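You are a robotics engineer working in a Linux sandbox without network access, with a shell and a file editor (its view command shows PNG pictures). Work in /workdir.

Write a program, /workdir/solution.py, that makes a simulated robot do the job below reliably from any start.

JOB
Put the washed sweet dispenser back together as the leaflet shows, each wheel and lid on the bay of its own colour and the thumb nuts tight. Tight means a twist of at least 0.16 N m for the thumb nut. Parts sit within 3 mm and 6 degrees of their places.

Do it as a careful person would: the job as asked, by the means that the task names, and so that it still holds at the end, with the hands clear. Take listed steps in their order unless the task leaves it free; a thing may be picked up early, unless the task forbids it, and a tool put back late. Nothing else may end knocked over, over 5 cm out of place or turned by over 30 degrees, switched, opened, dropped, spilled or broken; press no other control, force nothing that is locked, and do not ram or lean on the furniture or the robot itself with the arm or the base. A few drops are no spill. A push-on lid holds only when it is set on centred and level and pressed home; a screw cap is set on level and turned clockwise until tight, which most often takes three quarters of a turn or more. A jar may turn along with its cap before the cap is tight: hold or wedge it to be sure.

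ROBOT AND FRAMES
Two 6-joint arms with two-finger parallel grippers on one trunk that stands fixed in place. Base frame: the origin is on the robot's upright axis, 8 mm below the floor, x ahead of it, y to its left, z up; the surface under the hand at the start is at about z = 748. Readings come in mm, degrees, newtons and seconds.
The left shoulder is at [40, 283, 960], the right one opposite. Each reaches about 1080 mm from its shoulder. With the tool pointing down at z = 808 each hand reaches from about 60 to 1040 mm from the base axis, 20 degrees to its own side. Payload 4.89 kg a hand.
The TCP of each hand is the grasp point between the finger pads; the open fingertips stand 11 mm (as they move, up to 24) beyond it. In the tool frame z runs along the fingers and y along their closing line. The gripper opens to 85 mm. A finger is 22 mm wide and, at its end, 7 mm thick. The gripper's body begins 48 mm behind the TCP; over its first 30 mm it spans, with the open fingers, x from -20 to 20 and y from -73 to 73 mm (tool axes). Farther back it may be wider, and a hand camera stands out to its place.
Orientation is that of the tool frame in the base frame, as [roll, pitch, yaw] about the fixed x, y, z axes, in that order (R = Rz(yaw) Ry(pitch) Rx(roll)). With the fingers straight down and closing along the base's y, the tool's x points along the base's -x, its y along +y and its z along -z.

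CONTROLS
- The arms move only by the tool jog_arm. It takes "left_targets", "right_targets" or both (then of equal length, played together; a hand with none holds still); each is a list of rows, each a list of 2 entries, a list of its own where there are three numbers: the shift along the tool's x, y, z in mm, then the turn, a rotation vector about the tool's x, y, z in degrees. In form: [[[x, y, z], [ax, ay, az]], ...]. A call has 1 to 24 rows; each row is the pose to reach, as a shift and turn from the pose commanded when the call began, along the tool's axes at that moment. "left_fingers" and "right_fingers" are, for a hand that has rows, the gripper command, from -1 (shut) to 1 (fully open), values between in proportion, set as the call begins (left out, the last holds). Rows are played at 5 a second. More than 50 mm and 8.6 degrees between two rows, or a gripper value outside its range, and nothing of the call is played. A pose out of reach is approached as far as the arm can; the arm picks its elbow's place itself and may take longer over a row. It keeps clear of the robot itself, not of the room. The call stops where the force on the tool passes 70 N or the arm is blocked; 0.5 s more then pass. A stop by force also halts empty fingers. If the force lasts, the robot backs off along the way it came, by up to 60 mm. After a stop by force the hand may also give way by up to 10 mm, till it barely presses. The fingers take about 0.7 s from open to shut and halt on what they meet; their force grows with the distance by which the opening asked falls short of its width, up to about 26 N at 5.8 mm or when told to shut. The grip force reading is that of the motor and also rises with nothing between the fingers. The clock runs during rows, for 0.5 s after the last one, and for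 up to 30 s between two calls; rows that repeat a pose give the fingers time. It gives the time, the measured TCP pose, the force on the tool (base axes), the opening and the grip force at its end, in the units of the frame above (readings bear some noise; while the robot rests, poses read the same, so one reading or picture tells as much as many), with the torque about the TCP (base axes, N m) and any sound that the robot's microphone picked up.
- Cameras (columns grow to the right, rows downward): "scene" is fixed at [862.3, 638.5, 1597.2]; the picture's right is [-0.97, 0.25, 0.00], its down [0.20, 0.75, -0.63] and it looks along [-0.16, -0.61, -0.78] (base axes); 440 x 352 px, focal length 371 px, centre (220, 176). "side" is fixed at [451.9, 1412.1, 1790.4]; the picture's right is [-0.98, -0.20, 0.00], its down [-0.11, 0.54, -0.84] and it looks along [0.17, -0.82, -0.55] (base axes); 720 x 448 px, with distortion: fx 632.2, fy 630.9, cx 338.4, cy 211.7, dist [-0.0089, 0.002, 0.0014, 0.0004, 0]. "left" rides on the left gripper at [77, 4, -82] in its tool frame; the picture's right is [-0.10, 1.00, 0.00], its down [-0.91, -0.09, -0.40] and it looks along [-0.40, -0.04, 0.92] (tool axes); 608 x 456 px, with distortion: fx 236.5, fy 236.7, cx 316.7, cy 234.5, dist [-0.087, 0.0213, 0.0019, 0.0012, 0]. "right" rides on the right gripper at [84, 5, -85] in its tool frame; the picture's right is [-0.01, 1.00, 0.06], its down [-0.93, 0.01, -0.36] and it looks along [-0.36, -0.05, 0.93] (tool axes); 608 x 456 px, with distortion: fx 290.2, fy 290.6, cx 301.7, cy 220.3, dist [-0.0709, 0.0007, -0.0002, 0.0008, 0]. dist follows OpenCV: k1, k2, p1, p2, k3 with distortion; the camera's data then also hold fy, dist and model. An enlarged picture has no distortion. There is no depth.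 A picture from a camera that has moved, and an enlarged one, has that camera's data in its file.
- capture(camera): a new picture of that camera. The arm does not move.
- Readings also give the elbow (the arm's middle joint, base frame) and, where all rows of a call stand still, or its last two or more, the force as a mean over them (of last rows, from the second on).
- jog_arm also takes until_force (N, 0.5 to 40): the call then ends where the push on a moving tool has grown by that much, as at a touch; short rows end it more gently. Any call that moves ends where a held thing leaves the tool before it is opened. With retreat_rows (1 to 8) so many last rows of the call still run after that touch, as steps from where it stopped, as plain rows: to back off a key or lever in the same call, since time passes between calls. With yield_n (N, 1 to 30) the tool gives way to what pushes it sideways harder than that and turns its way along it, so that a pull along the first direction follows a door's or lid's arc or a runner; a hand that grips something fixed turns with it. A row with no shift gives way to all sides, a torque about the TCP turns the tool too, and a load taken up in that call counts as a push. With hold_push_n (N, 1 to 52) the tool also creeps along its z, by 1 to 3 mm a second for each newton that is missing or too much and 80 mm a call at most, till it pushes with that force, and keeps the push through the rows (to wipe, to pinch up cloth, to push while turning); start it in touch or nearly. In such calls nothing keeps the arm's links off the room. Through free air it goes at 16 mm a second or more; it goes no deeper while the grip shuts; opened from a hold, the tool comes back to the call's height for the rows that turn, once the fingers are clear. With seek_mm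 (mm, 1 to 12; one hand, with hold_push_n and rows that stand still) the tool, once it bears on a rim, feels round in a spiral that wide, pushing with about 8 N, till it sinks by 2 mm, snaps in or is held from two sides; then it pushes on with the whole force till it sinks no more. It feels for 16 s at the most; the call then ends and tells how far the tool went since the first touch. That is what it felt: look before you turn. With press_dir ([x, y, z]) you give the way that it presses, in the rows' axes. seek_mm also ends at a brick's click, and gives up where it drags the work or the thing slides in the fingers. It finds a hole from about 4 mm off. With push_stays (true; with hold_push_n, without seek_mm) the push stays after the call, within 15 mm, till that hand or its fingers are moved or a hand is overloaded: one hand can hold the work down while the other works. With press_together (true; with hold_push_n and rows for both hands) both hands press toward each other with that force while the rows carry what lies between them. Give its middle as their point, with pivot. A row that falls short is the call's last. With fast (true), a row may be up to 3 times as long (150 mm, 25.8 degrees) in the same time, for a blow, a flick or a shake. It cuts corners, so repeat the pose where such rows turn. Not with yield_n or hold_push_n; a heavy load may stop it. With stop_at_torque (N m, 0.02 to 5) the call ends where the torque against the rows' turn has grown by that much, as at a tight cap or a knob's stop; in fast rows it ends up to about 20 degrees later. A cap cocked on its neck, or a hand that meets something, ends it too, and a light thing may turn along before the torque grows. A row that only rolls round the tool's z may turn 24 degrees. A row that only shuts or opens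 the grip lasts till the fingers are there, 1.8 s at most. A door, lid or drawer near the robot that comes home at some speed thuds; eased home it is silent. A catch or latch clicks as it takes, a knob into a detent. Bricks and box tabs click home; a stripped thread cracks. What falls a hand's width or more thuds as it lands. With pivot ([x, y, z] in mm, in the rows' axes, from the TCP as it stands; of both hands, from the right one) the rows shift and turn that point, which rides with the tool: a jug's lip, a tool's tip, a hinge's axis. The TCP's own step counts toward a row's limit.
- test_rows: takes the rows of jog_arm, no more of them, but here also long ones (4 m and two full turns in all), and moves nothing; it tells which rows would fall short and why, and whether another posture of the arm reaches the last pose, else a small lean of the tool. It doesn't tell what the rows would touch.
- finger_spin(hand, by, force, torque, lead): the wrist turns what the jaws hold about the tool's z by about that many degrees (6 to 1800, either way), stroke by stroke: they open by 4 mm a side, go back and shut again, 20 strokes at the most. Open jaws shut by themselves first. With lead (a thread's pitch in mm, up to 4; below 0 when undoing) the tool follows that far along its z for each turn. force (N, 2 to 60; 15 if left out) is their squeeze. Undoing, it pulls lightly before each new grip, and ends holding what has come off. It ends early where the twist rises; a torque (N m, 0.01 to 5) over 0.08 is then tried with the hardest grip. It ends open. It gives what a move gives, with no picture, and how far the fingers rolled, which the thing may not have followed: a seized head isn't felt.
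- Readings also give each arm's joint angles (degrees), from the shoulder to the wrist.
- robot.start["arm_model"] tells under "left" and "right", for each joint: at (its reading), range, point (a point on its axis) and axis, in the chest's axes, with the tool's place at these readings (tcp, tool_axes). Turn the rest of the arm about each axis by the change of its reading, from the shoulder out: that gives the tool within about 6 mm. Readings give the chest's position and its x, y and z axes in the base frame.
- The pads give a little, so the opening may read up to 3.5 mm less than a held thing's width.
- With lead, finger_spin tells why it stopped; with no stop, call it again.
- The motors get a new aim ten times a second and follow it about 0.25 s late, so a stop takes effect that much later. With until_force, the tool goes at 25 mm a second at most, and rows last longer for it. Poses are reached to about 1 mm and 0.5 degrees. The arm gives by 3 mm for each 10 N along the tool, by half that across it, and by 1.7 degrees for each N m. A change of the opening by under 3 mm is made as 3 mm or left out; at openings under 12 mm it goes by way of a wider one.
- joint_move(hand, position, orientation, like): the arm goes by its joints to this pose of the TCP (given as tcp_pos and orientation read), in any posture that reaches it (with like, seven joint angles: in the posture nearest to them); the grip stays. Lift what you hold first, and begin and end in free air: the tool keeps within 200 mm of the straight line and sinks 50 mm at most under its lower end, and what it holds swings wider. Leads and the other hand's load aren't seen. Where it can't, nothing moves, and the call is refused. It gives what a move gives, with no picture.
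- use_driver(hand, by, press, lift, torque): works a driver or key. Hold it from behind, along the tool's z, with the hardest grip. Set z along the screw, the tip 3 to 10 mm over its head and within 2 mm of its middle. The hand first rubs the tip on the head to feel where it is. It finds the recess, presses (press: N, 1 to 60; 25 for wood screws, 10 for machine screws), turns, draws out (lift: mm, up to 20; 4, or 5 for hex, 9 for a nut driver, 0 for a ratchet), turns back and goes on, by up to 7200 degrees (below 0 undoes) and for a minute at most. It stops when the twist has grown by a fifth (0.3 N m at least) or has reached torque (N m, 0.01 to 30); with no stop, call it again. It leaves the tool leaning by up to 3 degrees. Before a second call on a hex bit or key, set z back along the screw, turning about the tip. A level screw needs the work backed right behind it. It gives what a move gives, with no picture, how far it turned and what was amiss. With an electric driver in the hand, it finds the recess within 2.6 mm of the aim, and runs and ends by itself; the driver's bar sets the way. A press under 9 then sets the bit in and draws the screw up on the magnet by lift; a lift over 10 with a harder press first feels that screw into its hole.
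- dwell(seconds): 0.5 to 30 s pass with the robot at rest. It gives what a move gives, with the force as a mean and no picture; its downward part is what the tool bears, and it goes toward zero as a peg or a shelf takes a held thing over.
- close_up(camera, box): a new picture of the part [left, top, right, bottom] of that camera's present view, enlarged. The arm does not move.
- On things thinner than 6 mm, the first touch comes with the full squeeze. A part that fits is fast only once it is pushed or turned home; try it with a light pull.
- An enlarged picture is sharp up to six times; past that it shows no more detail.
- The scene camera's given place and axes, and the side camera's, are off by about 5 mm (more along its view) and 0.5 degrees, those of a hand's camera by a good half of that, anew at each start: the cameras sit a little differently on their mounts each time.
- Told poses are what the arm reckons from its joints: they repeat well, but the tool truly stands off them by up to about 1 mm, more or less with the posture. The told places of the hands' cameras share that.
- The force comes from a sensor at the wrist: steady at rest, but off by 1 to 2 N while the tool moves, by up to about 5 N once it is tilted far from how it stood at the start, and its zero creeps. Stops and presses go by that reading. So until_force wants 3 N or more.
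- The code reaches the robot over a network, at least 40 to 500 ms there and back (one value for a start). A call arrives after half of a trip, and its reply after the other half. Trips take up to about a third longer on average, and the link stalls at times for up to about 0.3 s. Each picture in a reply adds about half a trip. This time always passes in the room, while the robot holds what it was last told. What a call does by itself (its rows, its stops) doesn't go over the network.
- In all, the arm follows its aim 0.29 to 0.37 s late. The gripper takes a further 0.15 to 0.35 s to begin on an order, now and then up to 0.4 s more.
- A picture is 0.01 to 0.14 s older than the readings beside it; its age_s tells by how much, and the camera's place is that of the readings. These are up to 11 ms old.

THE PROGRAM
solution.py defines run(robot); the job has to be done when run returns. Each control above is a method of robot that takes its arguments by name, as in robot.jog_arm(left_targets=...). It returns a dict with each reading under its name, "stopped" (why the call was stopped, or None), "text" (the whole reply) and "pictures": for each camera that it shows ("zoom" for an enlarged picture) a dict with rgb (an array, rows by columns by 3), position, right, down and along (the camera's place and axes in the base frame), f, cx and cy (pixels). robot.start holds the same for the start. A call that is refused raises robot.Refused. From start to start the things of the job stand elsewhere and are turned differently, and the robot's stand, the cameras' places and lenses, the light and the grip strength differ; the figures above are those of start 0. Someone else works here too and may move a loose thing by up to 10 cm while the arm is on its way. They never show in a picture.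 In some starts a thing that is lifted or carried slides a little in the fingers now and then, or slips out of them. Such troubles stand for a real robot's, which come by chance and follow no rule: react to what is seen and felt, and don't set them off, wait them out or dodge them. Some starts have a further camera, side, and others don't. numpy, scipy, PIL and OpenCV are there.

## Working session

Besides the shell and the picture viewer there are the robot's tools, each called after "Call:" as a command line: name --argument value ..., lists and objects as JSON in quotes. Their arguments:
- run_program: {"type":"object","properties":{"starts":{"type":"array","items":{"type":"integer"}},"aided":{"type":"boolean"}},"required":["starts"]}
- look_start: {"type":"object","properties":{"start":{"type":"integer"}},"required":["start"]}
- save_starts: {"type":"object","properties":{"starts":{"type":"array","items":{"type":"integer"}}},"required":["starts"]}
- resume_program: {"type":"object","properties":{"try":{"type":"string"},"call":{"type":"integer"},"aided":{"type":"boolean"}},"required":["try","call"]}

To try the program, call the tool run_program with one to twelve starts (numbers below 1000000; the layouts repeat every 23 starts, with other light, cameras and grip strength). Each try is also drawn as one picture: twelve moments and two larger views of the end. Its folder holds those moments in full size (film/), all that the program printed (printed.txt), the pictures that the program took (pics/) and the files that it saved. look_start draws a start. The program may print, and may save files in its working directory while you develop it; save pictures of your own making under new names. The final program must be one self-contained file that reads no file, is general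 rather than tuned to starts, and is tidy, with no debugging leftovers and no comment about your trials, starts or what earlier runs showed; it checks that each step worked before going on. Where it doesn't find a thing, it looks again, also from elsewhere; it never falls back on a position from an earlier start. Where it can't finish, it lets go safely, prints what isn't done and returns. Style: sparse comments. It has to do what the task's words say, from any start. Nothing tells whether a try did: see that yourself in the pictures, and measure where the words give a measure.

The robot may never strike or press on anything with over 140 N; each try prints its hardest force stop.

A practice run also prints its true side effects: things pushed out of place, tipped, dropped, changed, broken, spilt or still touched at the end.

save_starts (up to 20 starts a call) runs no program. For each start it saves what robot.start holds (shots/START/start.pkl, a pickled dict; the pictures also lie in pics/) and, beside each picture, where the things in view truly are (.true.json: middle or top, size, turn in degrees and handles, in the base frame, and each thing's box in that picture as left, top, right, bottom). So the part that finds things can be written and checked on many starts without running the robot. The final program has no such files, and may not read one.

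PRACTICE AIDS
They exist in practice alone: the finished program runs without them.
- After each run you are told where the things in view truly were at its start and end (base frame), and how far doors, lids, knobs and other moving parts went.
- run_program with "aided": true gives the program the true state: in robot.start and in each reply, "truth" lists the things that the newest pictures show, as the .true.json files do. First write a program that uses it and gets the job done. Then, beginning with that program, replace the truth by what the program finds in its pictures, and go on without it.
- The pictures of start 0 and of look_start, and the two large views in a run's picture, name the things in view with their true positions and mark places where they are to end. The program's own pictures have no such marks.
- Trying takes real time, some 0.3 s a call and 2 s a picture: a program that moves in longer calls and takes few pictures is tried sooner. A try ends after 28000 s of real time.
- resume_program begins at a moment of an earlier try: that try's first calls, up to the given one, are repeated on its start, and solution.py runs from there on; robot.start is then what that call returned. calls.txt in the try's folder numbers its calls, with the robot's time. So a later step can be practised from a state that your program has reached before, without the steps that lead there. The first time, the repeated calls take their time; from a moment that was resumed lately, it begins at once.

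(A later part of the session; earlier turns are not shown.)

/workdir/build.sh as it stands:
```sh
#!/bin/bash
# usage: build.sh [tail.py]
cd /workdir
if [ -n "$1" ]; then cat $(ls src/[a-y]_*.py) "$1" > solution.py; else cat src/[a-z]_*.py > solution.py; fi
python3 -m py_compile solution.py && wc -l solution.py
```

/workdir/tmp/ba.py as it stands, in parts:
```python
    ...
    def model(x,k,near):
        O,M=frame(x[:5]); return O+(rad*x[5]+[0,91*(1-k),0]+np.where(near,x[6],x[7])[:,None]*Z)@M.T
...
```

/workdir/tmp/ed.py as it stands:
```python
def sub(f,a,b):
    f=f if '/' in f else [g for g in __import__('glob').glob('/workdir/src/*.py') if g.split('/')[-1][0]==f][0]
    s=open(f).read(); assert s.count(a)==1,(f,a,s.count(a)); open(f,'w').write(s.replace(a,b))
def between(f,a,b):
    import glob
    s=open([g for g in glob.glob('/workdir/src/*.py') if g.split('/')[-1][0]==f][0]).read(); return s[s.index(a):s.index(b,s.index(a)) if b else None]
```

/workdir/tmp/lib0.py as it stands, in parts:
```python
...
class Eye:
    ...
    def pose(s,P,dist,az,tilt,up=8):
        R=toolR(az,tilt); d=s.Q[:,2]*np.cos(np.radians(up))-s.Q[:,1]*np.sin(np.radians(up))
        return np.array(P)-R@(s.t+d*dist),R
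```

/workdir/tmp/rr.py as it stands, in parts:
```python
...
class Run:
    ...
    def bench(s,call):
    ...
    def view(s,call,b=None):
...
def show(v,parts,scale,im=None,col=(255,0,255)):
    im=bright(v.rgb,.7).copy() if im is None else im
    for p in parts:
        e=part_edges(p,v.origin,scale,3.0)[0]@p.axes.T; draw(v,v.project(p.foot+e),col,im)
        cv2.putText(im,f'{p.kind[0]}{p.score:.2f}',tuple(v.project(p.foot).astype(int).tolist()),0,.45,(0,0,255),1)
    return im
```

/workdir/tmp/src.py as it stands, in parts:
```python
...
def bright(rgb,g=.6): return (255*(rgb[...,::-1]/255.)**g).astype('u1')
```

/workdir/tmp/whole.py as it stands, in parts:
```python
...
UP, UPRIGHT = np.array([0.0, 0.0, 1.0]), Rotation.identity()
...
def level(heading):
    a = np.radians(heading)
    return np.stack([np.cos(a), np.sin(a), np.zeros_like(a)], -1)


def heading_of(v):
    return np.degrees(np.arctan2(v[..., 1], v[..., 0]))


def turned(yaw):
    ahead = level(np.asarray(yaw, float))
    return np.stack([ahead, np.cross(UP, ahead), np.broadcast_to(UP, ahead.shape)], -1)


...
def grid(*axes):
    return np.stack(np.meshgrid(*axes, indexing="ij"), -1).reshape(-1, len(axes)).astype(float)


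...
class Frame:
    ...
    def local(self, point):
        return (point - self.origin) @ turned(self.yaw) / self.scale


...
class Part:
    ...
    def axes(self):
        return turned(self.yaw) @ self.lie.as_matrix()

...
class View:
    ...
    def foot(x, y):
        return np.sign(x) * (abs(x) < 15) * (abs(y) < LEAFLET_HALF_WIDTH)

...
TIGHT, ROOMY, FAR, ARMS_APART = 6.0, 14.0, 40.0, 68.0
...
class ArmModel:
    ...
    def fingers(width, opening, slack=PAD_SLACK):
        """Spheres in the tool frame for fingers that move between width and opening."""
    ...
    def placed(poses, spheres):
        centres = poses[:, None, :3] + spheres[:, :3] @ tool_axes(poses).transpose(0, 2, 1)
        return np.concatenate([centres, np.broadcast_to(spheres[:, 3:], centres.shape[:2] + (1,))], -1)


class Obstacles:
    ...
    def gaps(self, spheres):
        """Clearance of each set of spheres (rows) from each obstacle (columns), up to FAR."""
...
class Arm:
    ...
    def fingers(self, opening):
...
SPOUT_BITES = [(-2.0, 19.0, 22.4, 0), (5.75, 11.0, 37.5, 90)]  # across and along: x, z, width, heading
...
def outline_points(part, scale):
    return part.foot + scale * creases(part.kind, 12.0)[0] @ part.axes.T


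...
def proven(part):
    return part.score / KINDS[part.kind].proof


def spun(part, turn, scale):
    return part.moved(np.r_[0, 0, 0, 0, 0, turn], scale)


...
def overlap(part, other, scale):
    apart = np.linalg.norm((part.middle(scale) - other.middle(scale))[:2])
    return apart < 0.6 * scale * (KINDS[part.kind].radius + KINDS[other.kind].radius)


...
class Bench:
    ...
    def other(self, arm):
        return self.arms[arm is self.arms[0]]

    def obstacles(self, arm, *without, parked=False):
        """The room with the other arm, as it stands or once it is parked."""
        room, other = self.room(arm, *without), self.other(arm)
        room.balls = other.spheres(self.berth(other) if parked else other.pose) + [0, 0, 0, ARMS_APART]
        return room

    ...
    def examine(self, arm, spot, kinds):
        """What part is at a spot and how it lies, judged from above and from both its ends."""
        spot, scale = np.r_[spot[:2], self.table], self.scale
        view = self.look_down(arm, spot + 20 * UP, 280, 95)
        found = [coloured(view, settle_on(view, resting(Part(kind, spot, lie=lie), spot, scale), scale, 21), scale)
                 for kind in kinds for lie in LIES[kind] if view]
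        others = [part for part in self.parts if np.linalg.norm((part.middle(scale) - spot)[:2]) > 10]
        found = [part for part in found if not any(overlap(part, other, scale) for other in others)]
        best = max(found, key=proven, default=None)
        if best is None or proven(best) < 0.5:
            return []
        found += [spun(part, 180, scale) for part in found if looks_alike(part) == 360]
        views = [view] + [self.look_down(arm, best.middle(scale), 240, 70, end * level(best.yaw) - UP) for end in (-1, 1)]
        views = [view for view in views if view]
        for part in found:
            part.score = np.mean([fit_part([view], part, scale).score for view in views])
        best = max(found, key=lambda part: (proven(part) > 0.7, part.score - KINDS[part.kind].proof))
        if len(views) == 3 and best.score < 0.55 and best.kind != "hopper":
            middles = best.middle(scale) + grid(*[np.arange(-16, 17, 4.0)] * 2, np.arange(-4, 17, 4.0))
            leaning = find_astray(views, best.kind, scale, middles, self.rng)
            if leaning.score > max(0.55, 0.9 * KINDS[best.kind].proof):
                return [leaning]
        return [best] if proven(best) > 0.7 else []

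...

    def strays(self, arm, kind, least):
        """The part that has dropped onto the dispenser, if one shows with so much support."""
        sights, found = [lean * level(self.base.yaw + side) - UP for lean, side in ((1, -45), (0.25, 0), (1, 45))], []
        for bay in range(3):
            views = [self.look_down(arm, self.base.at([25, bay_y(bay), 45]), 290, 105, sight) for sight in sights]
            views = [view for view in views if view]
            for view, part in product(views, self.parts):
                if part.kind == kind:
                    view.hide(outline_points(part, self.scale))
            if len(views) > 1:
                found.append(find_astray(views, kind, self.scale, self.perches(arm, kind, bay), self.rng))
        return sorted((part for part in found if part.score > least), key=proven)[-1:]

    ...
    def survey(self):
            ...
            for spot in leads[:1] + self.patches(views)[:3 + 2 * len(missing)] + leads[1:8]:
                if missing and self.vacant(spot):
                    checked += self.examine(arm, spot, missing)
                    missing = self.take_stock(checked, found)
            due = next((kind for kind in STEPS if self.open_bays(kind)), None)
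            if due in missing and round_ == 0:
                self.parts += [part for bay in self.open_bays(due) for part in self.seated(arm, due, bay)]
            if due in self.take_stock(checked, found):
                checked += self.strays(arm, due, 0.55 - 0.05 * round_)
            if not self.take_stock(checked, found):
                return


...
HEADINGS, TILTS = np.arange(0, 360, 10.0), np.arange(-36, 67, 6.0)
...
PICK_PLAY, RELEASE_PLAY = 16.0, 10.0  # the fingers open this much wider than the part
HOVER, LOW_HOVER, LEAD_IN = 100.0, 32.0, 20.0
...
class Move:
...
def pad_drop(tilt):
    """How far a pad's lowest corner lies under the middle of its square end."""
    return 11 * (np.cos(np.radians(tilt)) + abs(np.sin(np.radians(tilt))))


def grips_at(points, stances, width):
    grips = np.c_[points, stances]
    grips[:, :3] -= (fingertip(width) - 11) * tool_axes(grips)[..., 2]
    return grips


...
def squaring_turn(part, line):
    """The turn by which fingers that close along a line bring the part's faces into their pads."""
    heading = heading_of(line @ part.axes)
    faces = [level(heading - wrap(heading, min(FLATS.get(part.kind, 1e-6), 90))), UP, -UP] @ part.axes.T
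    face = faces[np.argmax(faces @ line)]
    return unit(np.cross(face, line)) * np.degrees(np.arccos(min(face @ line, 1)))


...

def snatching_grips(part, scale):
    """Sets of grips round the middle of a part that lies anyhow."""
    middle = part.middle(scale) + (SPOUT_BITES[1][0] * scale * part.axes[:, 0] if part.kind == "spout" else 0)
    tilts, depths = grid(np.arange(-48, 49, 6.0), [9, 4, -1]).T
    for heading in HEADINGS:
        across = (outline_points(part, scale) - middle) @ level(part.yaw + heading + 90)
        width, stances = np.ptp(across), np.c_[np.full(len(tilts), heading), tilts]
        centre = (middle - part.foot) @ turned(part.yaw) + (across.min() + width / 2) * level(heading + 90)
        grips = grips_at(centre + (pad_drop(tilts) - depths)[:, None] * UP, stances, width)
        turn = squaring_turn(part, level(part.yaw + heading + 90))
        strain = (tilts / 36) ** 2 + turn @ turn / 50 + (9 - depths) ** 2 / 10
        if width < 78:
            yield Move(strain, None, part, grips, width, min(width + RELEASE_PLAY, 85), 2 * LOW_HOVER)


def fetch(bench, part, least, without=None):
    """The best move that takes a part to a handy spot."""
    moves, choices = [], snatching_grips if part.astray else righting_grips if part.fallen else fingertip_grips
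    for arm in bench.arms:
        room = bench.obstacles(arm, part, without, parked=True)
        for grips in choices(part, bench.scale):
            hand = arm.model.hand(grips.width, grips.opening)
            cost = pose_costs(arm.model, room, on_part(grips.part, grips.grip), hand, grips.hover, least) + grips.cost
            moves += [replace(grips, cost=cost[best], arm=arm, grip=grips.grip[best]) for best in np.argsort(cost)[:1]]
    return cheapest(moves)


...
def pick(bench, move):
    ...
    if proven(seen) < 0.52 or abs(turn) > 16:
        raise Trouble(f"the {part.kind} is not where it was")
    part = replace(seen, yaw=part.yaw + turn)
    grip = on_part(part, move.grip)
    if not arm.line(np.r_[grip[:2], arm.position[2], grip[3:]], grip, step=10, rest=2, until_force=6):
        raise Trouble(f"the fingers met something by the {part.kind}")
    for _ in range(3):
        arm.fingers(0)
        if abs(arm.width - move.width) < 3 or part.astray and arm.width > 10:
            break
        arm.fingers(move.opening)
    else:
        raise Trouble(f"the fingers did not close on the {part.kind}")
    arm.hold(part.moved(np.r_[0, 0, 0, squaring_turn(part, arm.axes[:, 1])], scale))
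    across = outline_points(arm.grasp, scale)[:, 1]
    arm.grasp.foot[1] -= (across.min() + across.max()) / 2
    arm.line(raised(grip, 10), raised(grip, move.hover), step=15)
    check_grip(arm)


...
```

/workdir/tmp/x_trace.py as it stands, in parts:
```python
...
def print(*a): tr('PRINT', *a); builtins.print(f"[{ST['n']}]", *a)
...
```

```bash
cd /workdir/tmp && pkill -f t30.py; cat > e25.py <<'E'
from ed import *
sub('f','def spun(','''def credible(part):
    """Whether close looks bear the part out; any straight edge is somewhat like a fallen cup."""
    return proven(part) > (1.1 if part.kind == "cup" and part.fallen else 0.7)


def spun(''')
sub('g','(proven(part) > 0.7, part.score','(credible(part), part.score')
sub('g','[best] if proven(best) > 0.7 else','[best] if credible(best) else')
sub('g','((1, -45), (0.25, 0), (1, 45))','((0.8, -65), (0.9, 0), (0.6, 75))')
sub('g','if part.score > least), key','if part.score > least and credible(part)), key')
E
python3 e25.py; cd ..; cat tmp/x_trace.py tmp/b_drop2.py > tmp/x.py; ./build.sh tmp/x.py
```

```text
2103 solution.py
```

Call:
run_program --starts '[2,7,10,11,13]' --aided true

```text
start 2: the program ran to its end; ended at 4405 s after 1138 calls; force stops 0; side effects: none; picture: runs/033_start2/film.png
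truly, at the start (base frame, mm): catch cup middle [386.0, -6.0, 760.0], turned 76.0 degrees; spout middle [744.0, 92.0, 758.0], turned -154.0 degrees; portion wheel middle [846.0, 106.0, 751.0], turned -167.0 degrees; hopper middle [828.0, -204.0, 787.0], turned 55.0 degrees; hopper lid middle [815.0, -82.0, 754.0], turned 128.0 degrees; catch cup middle [835.0, 24.0, 760.0], turned 176.0 degrees; spout middle [429.0, -235.0, 758.0], turned -13.0 degrees; portion wheel middle [403.0, -117.0, 751.0], turned -7.0 degrees; hopper middle [715.0, -248.0, 787.0], turned -69.0 degrees; hopper lid middle [928.0, -1.0, 754.0], turned -49.0 degrees; catch cup middle [650.0, 67.0, 760.0], turned 68.0 degrees; spout middle [352.0, -200.0, 758.0], turned 4.0 degrees; portion wheel middle [614.0, -239.0, 751.0], turned -125.0 degrees; hopper middle [972.0, -128.0, 787.0], turned 56.0 degrees; hopper lid middle [551.0, 63.0, 754.0], turned 14.0 degrees; thumb nut middle [763.0, 40.0, 750.0], turned 64.0 degrees
truly, at the end (base frame, mm): catch cup middle [516.0, -73.0, 768.0], turned 67.0 degrees; spout middle [520.0, -93.0, 811.0], turned -170.0 degrees; portion wheel middle [846.0, 106.0, 751.0], turned -167.0 degrees; hopper middle [828.0, -204.0, 787.0], turned 55.0 degrees; hopper lid middle [815.0, -82.0, 754.0], turned 128.0 degrees; catch cup middle [607.0, -57.0, 768.0], turned 160.0 degrees; spout middle [607.0, -56.0, 796.0], turned -16.0 degrees; portion wheel middle [403.0, -117.0, 751.0], turned -7.0 degrees; hopper middle [715.0, -248.0, 787.0], turned -69.0 degrees; hopper lid middle [928.0, -1.0, 754.0], turned -49.0 degrees; catch cup middle [695.0, -41.0, 768.0], turned 69.0 degrees; spout middle [699.0, -61.0, 811.0], turned -170.0 degrees; portion wheel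 middle [614.0, -239.0, 751.0], turned -125.0 degrees; hopper middle [972.0, -128.0, 787.0], turned 56.0 degrees; hopper lid middle [551.0, 63.0, 754.0], turned 14.0 degrees; thumb nut middle [763.0, 40.0, 750.0], turned 64.0 degrees
[79] Setback: drop.
[219] Setback: drop.
[348] Setback: drop.
[427] Setback: drop.
[490] Setback: no grip takes a spout to its place.
[808] Setback: the spout did not go into its place.
[1116] Setback: a spout was not found.
[1136] Setback: no grip takes a spout to its place.
[1138] Not done: spout of the yellow bay, wheel of the red bay, wheel of the yellow bay, wheel of the green bay, hopper of the red bay, hopper of the yellow bay, hopper of the green bay, lid of the red bay, lid of the yellow bay, lid of the green bay, nut of the red bay, nut of the yellow bay, nut of the green bay.
rods [[709.0, -118.0], [619.0, -134.0], [530.0, -150.0]] yaw -170 z [768, 811, 840, 895, 946, 967]

start 7: the program ran to its end; ended at 2022 s after 661 calls; force stops 0; side effects: none; picture: runs/033_start7/film.png
truly, at the start (base frame, mm): catch cup middle [697.0, -806.0, 752.0], turned -47.0 degrees; spout middle [556.0, -291.0, 750.0], turned -125.0 degrees; portion wheel middle [764.0, -553.0, 743.0], turned -65.0 degrees; hopper middle [852.0, -371.0, 779.0], turned 123.0 degrees; hopper lid middle [745.0, -268.0, 745.0], turned 174.0 degrees; catch cup middle [829.0, -169.0, 752.0], turned -87.0 degrees; spout middle [519.0, -362.0, 750.0], turned -112.0 degrees; portion wheel middle [614.0, -196.0, 743.0], turned -17.0 degrees; hopper middle [619.0, -654.0, 779.0], turned -154.0 degrees; hopper lid middle [424.0, -534.0, 745.0], turned 168.0 degrees; catch cup middle [471.0, -651.0, 752.0], turned 129.0 degrees; spout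 middle [479.0, -412.0, 750.0], turned -93.0 degrees; portion wheel middle [757.0, -108.0, 743.0], turned 99.0 degrees; hopper middle [889.0, -285.0, 779.0], turned 126.0 degrees; hopper lid middle [528.0, -702.0, 745.0], turned -134.0 degrees; thumb nut middle [660.0, -114.0, 742.0], turned 73.0 degrees
truly, at the end (base frame, mm): catch cup middle [583.0, -515.0, 760.0], turned -46.0 degrees; spout middle [656.0, -346.0, 803.0], turned -108.0 degrees; portion wheel middle [764.0, -553.0, 743.0], turned -65.0 degrees; hopper middle [852.0, -371.0, 779.0], turned 123.0 degrees; hopper lid middle [745.0, -268.0, 745.0], turned 174.0 degrees; catch cup middle [637.0, -341.0, 760.0], turned -45.0 degrees; spout middle [629.0, -435.0, 803.0], turned -108.0 degrees; portion wheel middle [614.0, -191.0, 743.0], turned -13.0 degrees; hopper middle [619.0, -654.0, 779.0], turned -154.0 degrees; hopper lid middle [424.0, -534.0, 745.0], turned 168.0 degrees; catch cup middle [610.0, -428.0, 760.0], turned -73.0 degrees; spout middle [601.0, -521.0, 803.0], turned -108.0 degrees; portion wheel middle [757.0, -108.0, 743.0], turned 99.0 degrees; hopper middle [889.0, -285.0, 779.0], turned 126.0 degrees; hopper lid middle [528.0, -702.0, 745.0], turned -134.0 degrees; thumb nut middle [660.0, -114.0, 742.0], turned 73.0 degrees
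[76] Setback: drop.
[204] Setback: drop.
[293] Setback: a part has left the fingers.
[371] Setback: drop.
[457] Setback: drop.
[494] Setback: there is no room to set a part down.
[536] Setback: a part has left the fingers.
[621] Setback: drop.
[661] The dispenser is assembled.
rods [[712.0, -364.0], [684.0, -452.0], [656.0, -539.0]] yaw -108 z [760, 803]

start 10: the program ran to its end; ended at 7226 s after 1882 calls; force stops 0; side effects: none; picture: runs/033_start10/film.png
truly, at the start (base frame, mm): catch cup middle [631.0, -141.0, 758.0], turned 38.0 degrees; spout middle [692.0, 178.0, 757.0], turned -157.0 degrees; portion wheel middle [938.0, 156.0, 750.0], turned 34.0 degrees; hopper middle [982.0, -151.0, 783.0], turned -169.0 degrees; hopper lid middle [409.0, 105.0, 752.0], turned 18.0 degrees; catch cup middle [836.0, -148.0, 758.0], turned -92.0 degrees; spout middle [656.0, 142.0, 757.0], turned -163.0 degrees; portion wheel middle [867.0, 49.0, 750.0], turned 120.0 degrees; hopper middle [496.0, -111.0, 783.0], turned 164.0 degrees; hopper lid middle [492.0, 136.0, 752.0], turned 27.0 degrees; catch cup middle [564.0, 118.0, 758.0], turned 158.0 degrees; spout middle [352.0, -79.0, 757.0], turned 14.0 degrees; portion wheel middle [726.0, -147.0, 750.0], turned -143.0 degrees; hopper middle [916.0, -95.0, 783.0], turned 101.0 degrees; hopper lid middle [442.0, -320.0, 752.0], turned 18.0 degrees; thumb nut middle [877.0, 224.0, 749.0], turned -49.0 degrees
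truly, at the end (base frame, mm): catch cup middle [574.0, 19.0, 766.0], turned -4.0 degrees; spout middle [659.0, 21.0, 805.0], turned -167.0 degrees; portion wheel middle [938.0, 156.0, 750.0], turned 34.0 degrees; hopper middle [982.0, -151.0, 783.0], turned -169.0 degrees; hopper lid middle [408.0, 106.0, 752.0], turned 19.0 degrees; catch cup middle [737.0, 57.0, 766.0], turned 162.0 degrees; spout middle [609.0, 121.0, 757.0], turned -170.0 degrees; portion wheel middle [867.0, 49.0, 750.0], turned 120.0 degrees; hopper middle [496.0, -111.0, 783.0], turned 164.0 degrees; hopper lid middle [495.0, 142.0, 752.0], turned 23.0 degrees; catch cup middle [655.0, 37.0, 766.0], turned 152.0 degrees; spout middle [576.0, 22.0, 795.0], turned 161.0 degrees; portion wheel middle [726.0, -147.0, 750.0], turned -143.0 degrees; hopper middle [916.0, -95.0, 783.0], turned 101.0 degrees; hopper lid middle [442.0, -320.0, 752.0], turned 18.0 degrees; thumb nut middle [877.0, 224.0, 749.0], turned -49.0 degrees
[70] Setback: the cup is not where it was.
[104] Setback: drop.
[255] Setback: drop.
[390] Setback: drop.
[676] Setback: drop.
[1095] Setback: the spout did not go into its place.
[1230] Setback: the left arm was stopped: out of reach.
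[1231] Setback: the left arm was stopped: out of reach.
[1534] Setback: the spout did not go into its place.
[1872] Setback: the spout did not go into its place.
[1882] Not done: spout of the red bay, spout of the green bay, wheel of the red bay, wheel of the yellow bay, wheel of the green bay, hopper of the red bay, hopper of the yellow bay, hopper of the green bay, lid of the red bay, lid of the yellow bay, lid of the green bay, nut of the red bay, nut of the yellow bay, nut of the green bay.
rods [[753.0, -12.0], [672.0, -32.0], [591.0, -51.0]] yaw -167 z [766, 806, 832, 883, 929, 949]

start 11: the program ran to its end; ended at 3500 s after 854 calls; force stops 0; side effects: none; picture: runs/033_start11/film.png
truly, at the start (base frame, mm): catch cup middle [679.0, -128.0, 751.0], turned -158.0 degrees; spout middle [881.0, -151.0, 750.0], turned 150.0 degrees; portion wheel middle [684.0, 419.0, 743.0], turned -134.0 degrees; hopper middle [943.0, 172.0, 775.0], turned -148.0 degrees; hopper lid middle [603.0, 241.0, 746.0], turned 70.0 degrees; catch cup middle [574.0, 406.0, 751.0], turned 92.0 degrees; spout middle [633.0, 130.0, 750.0], turned -72.0 degrees; portion wheel middle [671.0, 325.0, 743.0], turned -169.0 degrees; hopper middle [871.0, 343.0, 775.0], turned -179.0 degrees; hopper lid middle [839.0, -31.0, 746.0], turned -174.0 degrees; catch cup middle [651.0, 199.0, 751.0], turned 39.0 degrees; spout middle [628.0, -4.0, 750.0], turned -73.0 degrees; portion wheel middle [916.0, -4.0, 743.0], turned 5.0 degrees; hopper middle [836.0, 452.0, 775.0], turned -147.0 degrees; hopper lid middle [1061.0, -97.0, 746.0], turned 126.0 degrees; thumb nut middle [586.0, 153.0, 742.0], turned 151.0 degrees
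truly, at the end (base frame, mm): catch cup middle [721.0, 87.0, 759.0], turned -155.0 degrees; spout middle [738.0, 82.0, 796.0], turned -107.0 degrees; portion wheel middle [684.0, 419.0, 743.0], turned -134.0 degrees; hopper middle [943.0, 172.0, 775.0], turned -148.0 degrees; hopper lid middle [599.0, 244.0, 746.0], turned 69.0 degrees; catch cup middle [769.0, 242.0, 759.0], turned 119.0 degrees; spout middle [762.0, 159.0, 796.0], turned -107.0 degrees; portion wheel middle [671.0, 325.0, 743.0], turned -169.0 degrees; hopper middle [871.0, 343.0, 775.0], turned -179.0 degrees; hopper lid middle [839.0, -31.0, 746.0], turned -174.0 degrees; catch cup middle [745.0, 164.0, 759.0], turned 4.0 degrees; spout middle [778.0, 259.0, 790.0], turned -135.0 degrees; portion wheel middle [916.0, -4.0, 743.0], turned 5.0 degrees; hopper middle [836.0, 452.0, 775.0], turned -147.0 degrees; hopper lid middle [1061.0, -97.0, 746.0], turned 126.0 degrees; thumb nut middle [586.0, 153.0, 742.0], turned 151.0 degrees
[76] Setback: drop.
[192] Setback: drop.
[243] Setback: drop.
[353] Setback: drop.
[603] Setback: a spout was not found.
[853] Setback: a spout was not found.
[854] Not done: spout of the red bay, wheel of the red bay, wheel of the yellow bay, wheel of the green bay, hopper of the red bay, hopper of the yellow bay, hopper of the green bay, lid of the red bay, lid of the yellow bay, lid of the green bay, nut of the red bay, nut of the yellow bay, nut of the green bay.
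rods [[835.0, 221.0], [811.0, 144.0], [787.0, 68.0]] yaw -107 z [759, 797, 822, 871, 916, 934]

start 13: the program ran to its end; ended at 1904 s after 480 calls; force stops 0; side effects: none; picture: runs/033_start13/film.png
truly, at the start (base frame, mm): catch cup middle [622.0, -286.0, 759.0], turned 64.0 degrees; spout middle [439.0, -195.0, 758.0], turned -27.0 degrees; portion wheel middle [506.0, -203.0, 751.0], turned 107.0 degrees; hopper middle [1018.0, 102.0, 784.0], turned 178.0 degrees; hopper lid middle [530.0, -309.0, 753.0], turned 6.0 degrees; catch cup middle [758.0, -234.0, 759.0], turned 117.0 degrees; spout middle [707.0, 46.0, 758.0], turned -154.0 degrees; portion wheel middle [961.0, -168.0, 751.0], turned 29.0 degrees; hopper middle [545.0, -31.0, 784.0], turned 70.0 degrees; hopper lid middle [864.0, -269.0, 753.0], turned 117.0 degrees; catch cup middle [759.0, 17.0, 759.0], turned -96.0 degrees; spout middle [664.0, -20.0, 758.0], turned -167.0 degrees; portion wheel middle [458.0, -19.0, 751.0], turned 169.0 degrees; hopper middle [1076.0, -320.0, 784.0], turned -154.0 degrees; hopper lid middle [912.0, -72.0, 753.0], turned -164.0 degrees; thumb nut middle [865.0, 75.0, 750.0], turned -33.0 degrees
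truly, at the end (base frame, mm): catch cup middle [798.0, -75.0, 767.0], turned -147.0 degrees; spout middle [439.0, -195.0, 758.0], turned -27.0 degrees; portion wheel middle [506.0, -203.0, 751.0], turned 107.0 degrees; hopper middle [1018.0, 102.0, 784.0], turned 178.0 degrees; hopper lid middle [530.0, -309.0, 753.0], turned 6.0 degrees; catch cup middle [669.0, -98.0, 771.0], turned -24.0 degrees; spout middle [707.0, 46.0, 758.0], turned -154.0 degrees; portion wheel middle [961.0, -168.0, 751.0], turned 29.0 degrees; hopper middle [545.0, -31.0, 784.0], turned 70.0 degrees; hopper lid middle [864.0, -269.0, 753.0], turned 117.0 degrees; catch cup middle [715.0, -90.0, 767.0], turned -96.0 degrees; spout middle [664.0, -20.0, 758.0], turned -167.0 degrees; portion wheel middle [458.0, -19.0, 751.0], turned 169.0 degrees; hopper middle [1076.0, -320.0, 784.0], turned -154.0 degrees; hopper lid middle [912.0, -72.0, 753.0], turned -164.0 degrees; thumb nut middle [865.0, 75.0, 750.0], turned -33.0 degrees
[75] Setback: drop.
[157] Setback: drop.
[216] Setback: the fingers met something by the cup.
[282] Setback: the fingers met something by the cup.
[347] Setback: something is in the way of the cup.
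[410] Setback: the fingers met something by the cup.
[477] Setback: the fingers met something by the cup.
[480] Not done: cup of the green bay, spout of the red bay, spout of the yellow bay, spout of the green bay, wheel of the red bay, wheel of the yellow bay, wheel of the green bay, hopper of the red bay, hopper of the yellow bay, hopper of the green bay, lid of the red bay, lid of the yellow bay, lid of the green bay, nut of the red bay, nut of the yellow bay, nut of the green bay.
rods [[811.0, -145.0], [728.0, -160.0], [645.0, -176.0]] yaw -169 z [767, 806, 833, 885, 931, 951]
```

```bash
cd /workdir; for n in 2 10 11 13; do echo == $n; grep "DROPPED\|ASTRAY\|PRINT" runs/033_start$n/trace.txt | grep -v "Setback: drop\|Not done" | grep "DROPPED\|err\|PRINT" | sed 's/dyaw.*//; s/ [0-9]*s\]/]/' | cut -c1-110 | head -14; done; grep -A8 "^\[21[0-9] .*MOVE" runs/033_start13/trace.txt | cut -c1-130
```

```text
== 2
[79] DROPPED cup [  8.2 -63.9  99.2]
[123]   ASTRAY cup 0.16 [159.5 -24.1  24.3] tilt 137 err [-3.8 18.4 14.4] tilt 0 
[160]   ASTRAY cup 0.58 [  9.8 -59.   31.1] tilt 16 err [-1.1 -1.  -0.8] tilt 17 
[167]   ASTRAY cup 0.76 [  9.  -59.   31.3] tilt 17 err [-1.2 -0.2 -0.6] tilt 17 
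[219] DROPPED cup [-8.9 13.9 99.2]
[289]   ASTRAY cup 0.73 [-8.  13.3 32.6] tilt 0 err [-0.4  0.5 -1.3] tilt 0 
[348] DROPPED spout [ -6.9  23.8 108.1]
[427] DROPPED spout [  8.   17.5 108.1]
[490] PRINT Setback: no grip takes a spout to its place.
[550]   ASTRAY spout 0.33 [ 1.7 85.7 48.7] tilt 74 err [-3.7 -3.2 22. ] tilt 0 
[557]   ASTRAY spout 0.62 [-8.6  3.3 52.8] tilt 159 err [ 0.5  5.4 -2.9] tilt 158 
[564]   ASTRAY spout 0.21 [  3.4 -85.7  52. ] tilt 115 err [  1.2  16.6 -17.7] tilt 4 
[617]   ASTRAY spout 0.30 [-3.1 95.  49.5] tilt 50 err [ 4.7  3.1 22.8] tilt 0 
[624]   ASTRAY spout 0.56 [-9.  4. 54.] tilt 159 err [ 1.2  5.8 -1.7] tilt 158 
== 10
[70] PRINT Setback: the cup is not where it was.
[104] DROPPED cup [ 19.9 -93.4 108. ]
[151]   ASTRAY cup 0.62 [-39.8 -92.1  25.1] tilt 155 err [-0.2 -0.9 -0.3] tilt 155 
[255] DROPPED cup [-22.2  75.6 108. ]
[322]   ASTRAY cup 0.68 [-22.3  75.8  31.6] tilt 1 err [ 0.8 -0.4 -1.3] tilt 1 
[390] DROPPED spout [-16.3 -92.3 109.5]
[458]   ASTRAY spout 0.31 [ 5.7 87.1 50.6] tilt 124 err [-2.1 -6.2 22.3] tilt 0 
[465]   ASTRAY spout 0.31 [-6.5 -3.6 46.5] tilt 112 err [-4.3  5.2 18.5] tilt 0 
[472]   ASTRAY spout 0.65 [-17.4 -89.8  60.9] tilt 1 err [ 0.7  4.4 -0.2] tilt 0 
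[508]   ASTRAY spout 0.27 [ 0.3 84.3 51.1] tilt 77 err [-5.8 -1.9 22.8] tilt 0 
[515]   ASTRAY spout 0.27 [-0.5  0.9 49.6] tilt 69 err [ 1.   0.8 21.3] tilt 0 
[522]   ASTRAY spout 0.65 [-17.7 -89.9  61.3] tilt 1 err [0.6 4.6 0.2] tilt 0 
[638]   ASTRAY spout 0.30 [ 5.1 85.2 44. ] tilt 59 err [-3.9 -6.  16.2] tilt 0 
[645]   ASTRAY spout 0.31 [-3.2  5.  45.2] tilt 123 err [ 4.1  4.1 17.3] tilt 0 
== 11
[76] DROPPED cup [ 10.8 117.1 112.3]
[129]   ASTRAY cup 0.81 [  4.1 112.8  33.2] tilt 0 err [0.1 0.4 0.5] tilt 0 
[192] DROPPED cup [ 23.5  26.9 112.3]
[243] DROPPED spout [ 14.8  53.  112.3]
[353] DROPPED spout [ -0.1 112.9 112.3]
[428]   ASTRAY spout 0.69 [ -2.3 113.7  62.2] tilt 1 err [-4.   3.8  0.4] tilt 0 
[434]   ASTRAY spout 0.26 [ 2.1 -5.3 49.3] tilt 115 err [ 1.2 -4.5 19.9] tilt 0 
[440]   ASTRAY spout 0.33 [ -1.6 -90.   45.9] tilt 64 err [-0.3  1.4 16.8] tilt 0 
[479]   ASTRAY spout 0.73 [ -1.6 113.3  61. ] tilt 0 err [-3.6  3.3 -0.7] tilt 0 
[494]   ASTRAY spout 0.34 [  0.7 -88.7  49.6] tilt 53 err [ 2.   1.9 20.1] tilt 0 
[572]   ASTRAY spout 0.64 [ -2.7 113.7  61.4] tilt 2 err [-4.4  3.9 -0.4] tilt 0 
[578]   ASTRAY spout 0.25 [ 1.9 -6.  49.3] tilt 116 err [ 0.9 -5.  19.9] tilt 0 
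[584]   ASTRAY spout 0.31 [  3.8 -85.8  47. ] tilt 130 err [ 5.4  3.6 17.8] tilt 0 
[603] PRINT Setback: a spout was not found.
== 13
[75] DROPPED cup [-15.5 114.5 107. ]
[157] DROPPED cup [ -2.8 -54.1 107. ]
[204]   ASTRAY cup 0.67 [ -2.  -51.3  30.7] tilt 13 err [-0.4  0.1 -0.7] tilt 13 
[211]   ASTRAY cup 0.68 [ -1.8 -51.3  30.4] tilt 14 err [-0.3 -0.1 -1. ] tilt 13 
[216] PRINT Setback: the fingers met something by the cup.
[269]   ASTRAY cup 0.70 [ -1.  -51.2  30.8] tilt 13 err [-1.1  0.3 -0.6] tilt 13 
[276]   ASTRAY cup 0.74 [ -0.8 -50.9  30.9] tilt 13 err [-0.8  0.1 -0.5] tilt 13 
[282] PRINT Setback: the fingers met something by the cup.
[336]   ASTRAY cup 0.69 [ -1.  -51.1  30.7] tilt 13 err [-1.   0.3 -0.7] tilt 13 
[343]   ASTRAY cup 0.76 [ -0.7 -51.1  30.8] tilt 13 err [-1.   0.  -0.6] tilt 13 
[347] PRINT Setback: something is in the way of the cup.
[398]   ASTRAY cup 0.68 [ -0.7 -51.1  30.6] tilt 13 err [-1.   0.  -0.8] tilt 13 
[405]   ASTRAY cup 0.75 [ -0.8 -51.1  30.5] tilt 13 err [-1.   0.1 -0.9] tilt 13 
[410] PRINT Setback: the fingers met something by the cup.
[211 682s] MOVE cup None [664.1 -98.8 753.6] -> None right grip [-8.5 -8.  41.5 60.  42. ] cost 18
[212 718s]    jog_arm r [673.5 -90.9 858.8] F [ 1.   0.7 -0.2] w 54.9 
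[214 722s]    jog_arm r [672.8 -91.6 826. ] F [1.  0.7 0.6] w 54.9 
[215 722s]   seen cup 0.83 [ 0.7 -0.1  0. ] err [ 0.4 -0.2 -1. ] tilt 13 dyaw 108.1
[216 727s]    jog_arm r [673.4 -90.8 796.9] F [-1.2  1.4  1.5] w 54.2 stopped in row 7 (right hand): the force on the tool changed
[216 727s] PRINT Setback: the fingers met something by the cup.
[235 783s]   seen cup 0.05 [-20.6 -20.6   0. ] 
[235 783s]   seen cup 0.19 [-12.   14.9   0. ] 
[235 783s]   seen cup 0.08 [-18.7  19.9   0. ] 
```

```bash
cd /workdir && grep -B3 "^\[490 .*PRINT" runs/033_start2/trace.txt | cut -c1-170; grep "EXAM.*spout'," runs/033_start2/trace.txt | cut -c1-170; echo; grep -v seen runs/033_start10/trace.txt | grep -B4 -A3 "^\[1230 .*PRINT"  | cut -c1-260; echo; grep "DROPPED\|ASTRAY.* 0\.[5-9].*err\|PRINT\|MOVE\|EXAM.*',\|in hand" runs/033_start7/trace.txt | awk -F'[][ ]' '$2>200 && $2<560' | sed 's/dyaw.*//; s/ [0-9]*s\]/]/' | cut -c1-150
cd tmp; cat > t31.py <<'E'
from rr import *
np.set_printoptions(suppress=True,precision=1,linewidth=200)
R=Run('033_start13'); b,a,v=R.view(215); p=[p for p in b.parts if p.astray][0]
room=b.obstacles(a,p); pose=a.pose.copy(); pose[:3]=[673.4,-90.8,796.9]; print(pose,b.base.yaw)
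H=a.model.placed(pose[None],np.concatenate([a.model.body,a.model.fingers(54.9,54.9,0)]))[0]
g=room.gaps(H[:,None]); i=np.argsort(g.min(1))[:5]
for k in i: print(k-len(a.model.body),g[k].min(),g[k].argmin(),a.base.local(H[k,:3]),H[k,3])
print([(i,q.kind,q.bay) for i,q in enumerate([q for q in b.parts if q is not p],len(room.shapes)+2-len(b.parts)+1) if q.bay is not None])
cv2.imwrite('/workdir/a.png',np.hstack([show(v,[p],b.scale),bright(R.view(281)[2].rgb,.7)]))
E
python3 t31.py 2>&1 | tail
```

```text
[490 1579s]   seen spout 0.38 [-19.2 -15.3   0. ] 
[490 1579s]   EXAM [1088.5 -360.8  757.9] {'spout'} [('spout', 90, 14, '0.46', '')]
[490 1579s] SURVEY 18 Frame(origin=array([605.8, -57.8, 740.8]), yaw=np.float64(280.1361993225675), scale=np.float64(1.010080933670613)) leaflet 1.03 s0.46 w0.92 w0.92 w0
[490 1579s] PRINT Setback: no grip takes a spout to its place.
[372 1153s]   EXAM [449.5   3.6 757.9] {'spout'} [('spout', 90, 182, '0.83', 'err [-1.7  5.6 -1.3] tilt 90 dyaw -180.0')]
[399 1226s]   EXAM [404.4 -20.  757.9] ['spout'] [('spout', 0, 274, '0.80', 'err [-0.1  6.2 -0.1] tilt 0 dyaw -0.3')]
[490 1579s]   EXAM [1088.5 -360.8  757.9] {'spout'} [('spout', 90, 14, '0.46', '')]
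[1136 4387s]   EXAM [1088.5 -360.7  757.9] {'spout'} [('spout', -174, 15, '0.46', '')]

[1223 4438s]   EXAM [ 460.4 -429.3  741.4] {'spout'} []
[1223 4438s]   EXAM [1027.8 -322.9  741.4] {'spout'} []
[1225 4464s]   EXAM [1019.9 -184.2  741.4] {'spout'} []
[1230 4513s]    jog_arm l [ 453.9 -407.8  869.6] F [ 1.9  0.6 -0.7] w 30.4 left hand out of reach, approached as far as the arm can: row 18 (row 18: the arm would meet the other arm; short by 4.0 mm and 1.0 degrees)
[1230 4513s] PRINT Setback: the left arm was stopped: out of reach.
[1231 4516s]    jog_arm l [ 453.6 -402.4  870.6] F [ 1.3  0.4 -0.6] w 30.4 left hand out of reach, approached as far as the arm can: row 1 (row 1: the arm would meet the other arm; short by 15.0 mm and 2.0 degrees)
[1231 4516s] PRINT Setback: the left arm was stopped: out of reach.
[1251 4581s]   EXAM [ 926.2 -131.9  757.1] {'spout'} []

[204] DROPPED cup [-17.   63.9  98.5]
[204] PRINT Setback: drop.
[271]   ASTRAY cup 0.69 [-20.1  61.1  31.3] tilt 15 err [-0.   0.1 -0.2] tilt 15 
[278]   ASTRAY cup 0.67 [-20.1  61.1  31.1] tilt 15 err [ 0.   0.2 -0.4] tilt 15 
[285] MOVE cup None [ 613.2 -360.7  747.1] -> None right grip [ 10.3   1.6  33.4  20.  -30. ] cost 4
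[293] PRINT Setback: a part has left the fingers.
[318]   ASTRAY cup 0.65 [-41.   58.6  25.3] tilt 26 err [0.  0.1 0.7] tilt 26 
[318]   EXAM [ 583.2 -358.3  751.3] {'cup'} [('cup', -9, 53, '0.65', 'err [0.  0.1 0.7] tilt 26 
[318] MOVE cup None [ 595.5 -361.4  742.2] -> None left grip [ -4.   10.6  32.  110.  -18. ] cost 2
[329]   in hand cup 0.65 [ 0.6  0.  -0.8] [-0.   0.4  0. ] err [1.1 1.1 0.4] tilt 25 
[331]   in hand cup 0.70 [ 0.5  0.  -0.2] [ 0. -0.  0.] err [0.4 1.5 0.6] tilt 25 
[343]   EXAM [ 706.1 -194.1  758.3] ['cup'] [('cup', 0, 0, '0.76', 'err [ 0.7  0.6 -0.7] tilt 0 
[343] MOVE cup None [ 711.7 -199.4  733. ] -> (0, [639.0, -340.0, 742.0]) left grip [ -3.    1.7  43.7 150.  -18. ] cost 1
[353]   in hand cup 0.76 [ 0.2  0.  -1. ] [-0.  -0.1 -0. ] err [1.  0.1 0.5] tilt 1 
[359] MOVE spout None [ 512.6 -359.6  733. ] -> (0, [652.0, -345.0, 786.0]) right grip [ -2.8   0.   33.3 180.  -12. ] cost 7
[371] DROPPED spout [ 24.4 125.2 107.8]
[371] PRINT Setback: drop.
[401]   EXAM [705.2 -97.3 733. ] {'spout'} [('spout', 90, 196, '0.67', 'err [-0.4 -0.1  5.9] tilt 90 
[401] MOVE spout None [722.  -93.3 757.9] -> None left grip [ 30.2  -0.   10.  180.   54. ] cost 4
[413]   in hand spout 0.52 [ 0.  -0.   0.1] [-0.   0.4 -0. ] err [0.5 1.2 5.3] tilt 90 
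[416]   in hand spout 0.64 [ 0.2 -0.   0.3] [0.  0.3 0. ] err [1.1 4.6 1.3] tilt 0 
[429]   EXAM [ 495.7 -486.9  750.2] ['spout'] [('spout', 0, 271, '0.83', 'err [1.2 6.9 0.2] tilt 0 
[429] MOVE spout None [ 495.2 -485.1  733. ] -> (1, [624.0, -433.0, 786.0]) right grip [ -2.8   0.   33.3 180.  -12. ] cost 7
[441]   in hand spout 0.35 [-1.2  0.   0.3] [0.  0.1 0. ] err [-4.   1.7 -0. ] tilt 0 
[447] MOVE spout None [ 550.5 -287.5  733. ] -> (0, [652.0, -345.0, 786.0]) right grip [ -2.8   0.   33.3 180.  -12. ] cost 7
[457] DROPPED spout [ 15.5 120.2 107.8]
[457] PRINT Setback: drop.
[482]   EXAM [ 595.1 -259.8  733. ] {'spout'} [('spout', 90, 140, '0.66', 'err [ 2.9  4.7 -1. ] tilt 90 
[482] MOVE spout None [ 613.1 -263.3  746. ] -> None left grip [ 23.6   3.3  15.7 -24.  -30. ] cost 23
[494]   in hand spout 0.35 [-0.5  0.  -5.2] [0.  3.3 0. ] err [5.6 3.8 1.8] tilt 90 
[494] PRINT Setback: there is no room to set a part down.
[495]   in hand spout 0.42 [-0.5  0.   0.9] [ 0.  -0.4  0. ] err [6.  3.1 1.3] tilt 90 
[497]   in hand spout 0.44 [-0.7 -0.   0.4] [ 0.  -0.1  0. ] err [6.9 0.2 1.2] tilt 91 
[528]   EXAM [ 495.7 -486.9  746. ] {'spout'} [('spout', 90, 100, '0.71', 'err [ 4.5  1.6 -1. ] tilt 90 
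[528] MOVE spout None [ 496.4 -503.3  746. ] -> None right grip [ 25.6   5.8  15.3   0.  -36. ] cost 5
[536] PRINT Setback: a part has left the fingers.
[673.4 -90.8 796.9 236.9  42.1] 280.62821905586276
43 -0.8407950401306152 40 [ 16.4 -20.8  46.2] 3.5
57 0.8714470863342285 36 [ 22.3 -21.3  53. ] 7.0
44 3.343017578125 40 [ 12.4 -17.   52.2] 3.5
42 3.9509506225585938 40 [ 20.3 -24.6  40.1] 3.5
58 4.623954772949219 36 [ 18.3 -17.4  59.2] 7.0
[(40, 'cup', 1), (41, 'cup', 0)]
```

View /workdir/a.png

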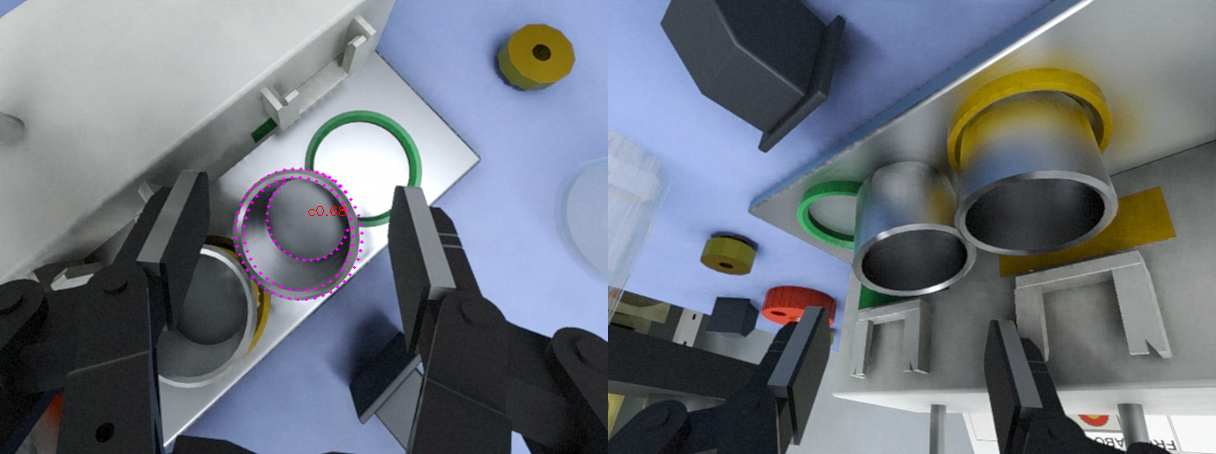

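```bash
cd /workdir && grep -B4 "^\[\(293\|536\) .*PRINT" runs/033_start7/trace.txt | cut -c1-150; cd tmp; cat > e26.py <<'E'
from ed import *
sub('f',between('f','def credible(','def spun('),'''def credible(part):
    """Whether close looks bear the part out; any straight edge is somewhat like a fallen part."""
    return proven(part) > 0.7 and (part.score > 0.52 or not part.fallen or part.kind == "hopper")


''')
sub('g','[best] if credible(best) else','[best] if credible(best) and (len(views) == 3 or not best.fallen) else')
sub('f','''    apart = np.linalg.norm((part.middle(scale) - other.middle(scale))[:2])
    return apart < 0.6''','''    if part.astray and other.bay is not None and part.kind != other.kind:
        return False
    apart = np.linalg.norm((part.middle(scale) - other.middle(scale))[:2])
    return apart < 0.6''')
sub('g','def strays(self, arm, kind, least):\n        """The part that has dropped onto the dispenser, if one shows with so much support."""','def strays(self, arm, kind):\n        """The part that has dropped onto the dispenser, if one has."""')
sub('g','sorted((part for part in found if part.score > least and credible(part)), key=proven)','sorted(filter(credible, found), key=proven)')
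sub('g','self.strays(arm, due, 0.55 - 0.05 * round_)','self.strays(arm, due)')
sub('h',between('h','def snatching_grips(','def fetch('),'''def snatching_grips(part, scale):
    """Sets of grips on a part that lies anyhow: round its middle, or on a cup's wall."""
    middle = part.middle(scale) + (SPOUT_BITES[1][0] * scale * part.axes[:, 0] if part.kind == "spout" else 0)
    tilts, depths = grid(np.arange(-48, 49, 6.0), [9, 4, -1]).T
    for heading in HEADINGS:
        line = level(part.yaw + heading + 90)
        across, turn = (outline_points(part, scale) - middle) @ line, squaring_turn(part, line)
        strain = (tilts / 36) ** 2 + turn @ turn / 50 + (9 - depths) ** 2 / 10
        bites = [(middle + (across.min() + across.max()) / 2 * line, np.ptp(across), strain)]
        if part.kind == "cup" and part.axes[2, 2] > 0.9:
            wall = part.foot + scale * part.axes @ (22 * level(heading_of(line @ part.axes)) + 32 * UP)
            bites.append((wall, 6.0, np.where(abs(tilts) < 20, strain + 8, np.inf)))
        for centre, width, cost in bites:
            points = (centre - part.foot) @ turned(part.yaw) + (pad_drop(tilts) - depths)[:, None] * UP
            if width < 78:
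                grips = grips_at(points, np.c_[np.full(len(tilts), heading), tilts], width)
                yield Move(cost, None, part, grips, width, min(width + RELEASE_PLAY, 85), 2 * LOW_HOVER)


''')
sub('i','part.astray and arm.width > 10:','part.astray and arm.width > move.width / 4:')
sub('i','''    arm.grasp.foot[1] -= (across.min() + across.max()) / 2
''','''    if arm.width > 15:
        arm.grasp.foot[1] -= (across.min() + across.max()) / 2
''')
E
python3 e26.py; cat > t31.py <<'E'
from rr import *
import sys
np.set_printoptions(suppress=True,precision=1,linewidth=200)
for name,c in (('033_start13',211),('033_start2',557),('033_start10',472),('033_start11',428),('033_start10',1000)):
    R=Run(name); r=[r for r in R.rec if r[0]=='astray' and r[1]>=c and r[3]['score']>.5][0]; R.rec=[('move',0,r[4])]; b=R.bench(c); p=Part(**r[3]); b.parts.append(p)
    m=fetch(b,p,TIGHT); print(name,r[1],f'{p.score:.2f}',b.base.local(p.middle(b.scale)),m.cost,m.grip,m.width)
E
python3 t31.py 2>&1 | tail
```

```text
[289 903s]   seen cup 0.71 [ 0.1 -0.2  0. ] err [ 0.  -0.1 -0.2] tilt 15 dyaw 142.2
[290 907s]    jog_arm r [ 604.  -365.7  780.2] F [0.1 0.4 0.3] w 57.7 
[291 910s]    jog_arm r [ 604.2 -365.8  780.4] F [ 0.3 -0.3  0.1] w 47.6 
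[293 913s]    jog_arm r [ 604.  -365.9  843.4] F [-0.7  0.4 -1.1] w 23.5 stopped in row 5 (right hand): the held thing left the tool; the commanded po
[293 913s] PRINT Setback: a part has left the fingers.
--
[532 1641s]   seen spout 0.60 [ 0.9 -0.9  0. ] err [ 5.4  0.7 -1. ] tilt 90 dyaw -179.3
[533 1645s]    jog_arm r [ 487.2 -480.5  761.2] F [-0.5  0.   0.8] w 54.3 
[534 1648s]    jog_arm r [ 487.6 -480.3  762.9] F [-1.3 -0.2  5.1] w 39.5 
[536 1651s]    jog_arm r [ 487.  -480.   820.4] F [-1.   0.1 -0.6] w 13.2 stopped in row 5 (right hand): the held thing left the tool; the commanded p
[536 1651s] PRINT Setback: a part has left the fingers.
033_start13 211 0.68 [ -1.8 -51.3  30.4] 8.003190686347452 [  4.2 -21.3  44.6 210.    0. ] 6.0
033_start2 557 0.62 [-8.6  3.3 52.8] 3.370725808976546 [ -5.5  -7.1   2.7  60.  -12. ] 33.76745347585438
033_start10 472 0.65 [-17.4 -89.8  60.9] 1.1281786843113129 [-3.4 -1.4 31.9 30.  -6. ] 30.35542945946458
033_start11 428 0.69 [ -2.3 113.7  62.2] 1.1101980074325173 [  2.3  -0.5  32.1 180.  -12. ] 29.377981373648957
033_start10 1188 0.60 [ -3.9 -81.8  61.2] 20.613730726265064 [ 14.1   5.8  20.3 240.   -6. ] 46.53528888777736
```

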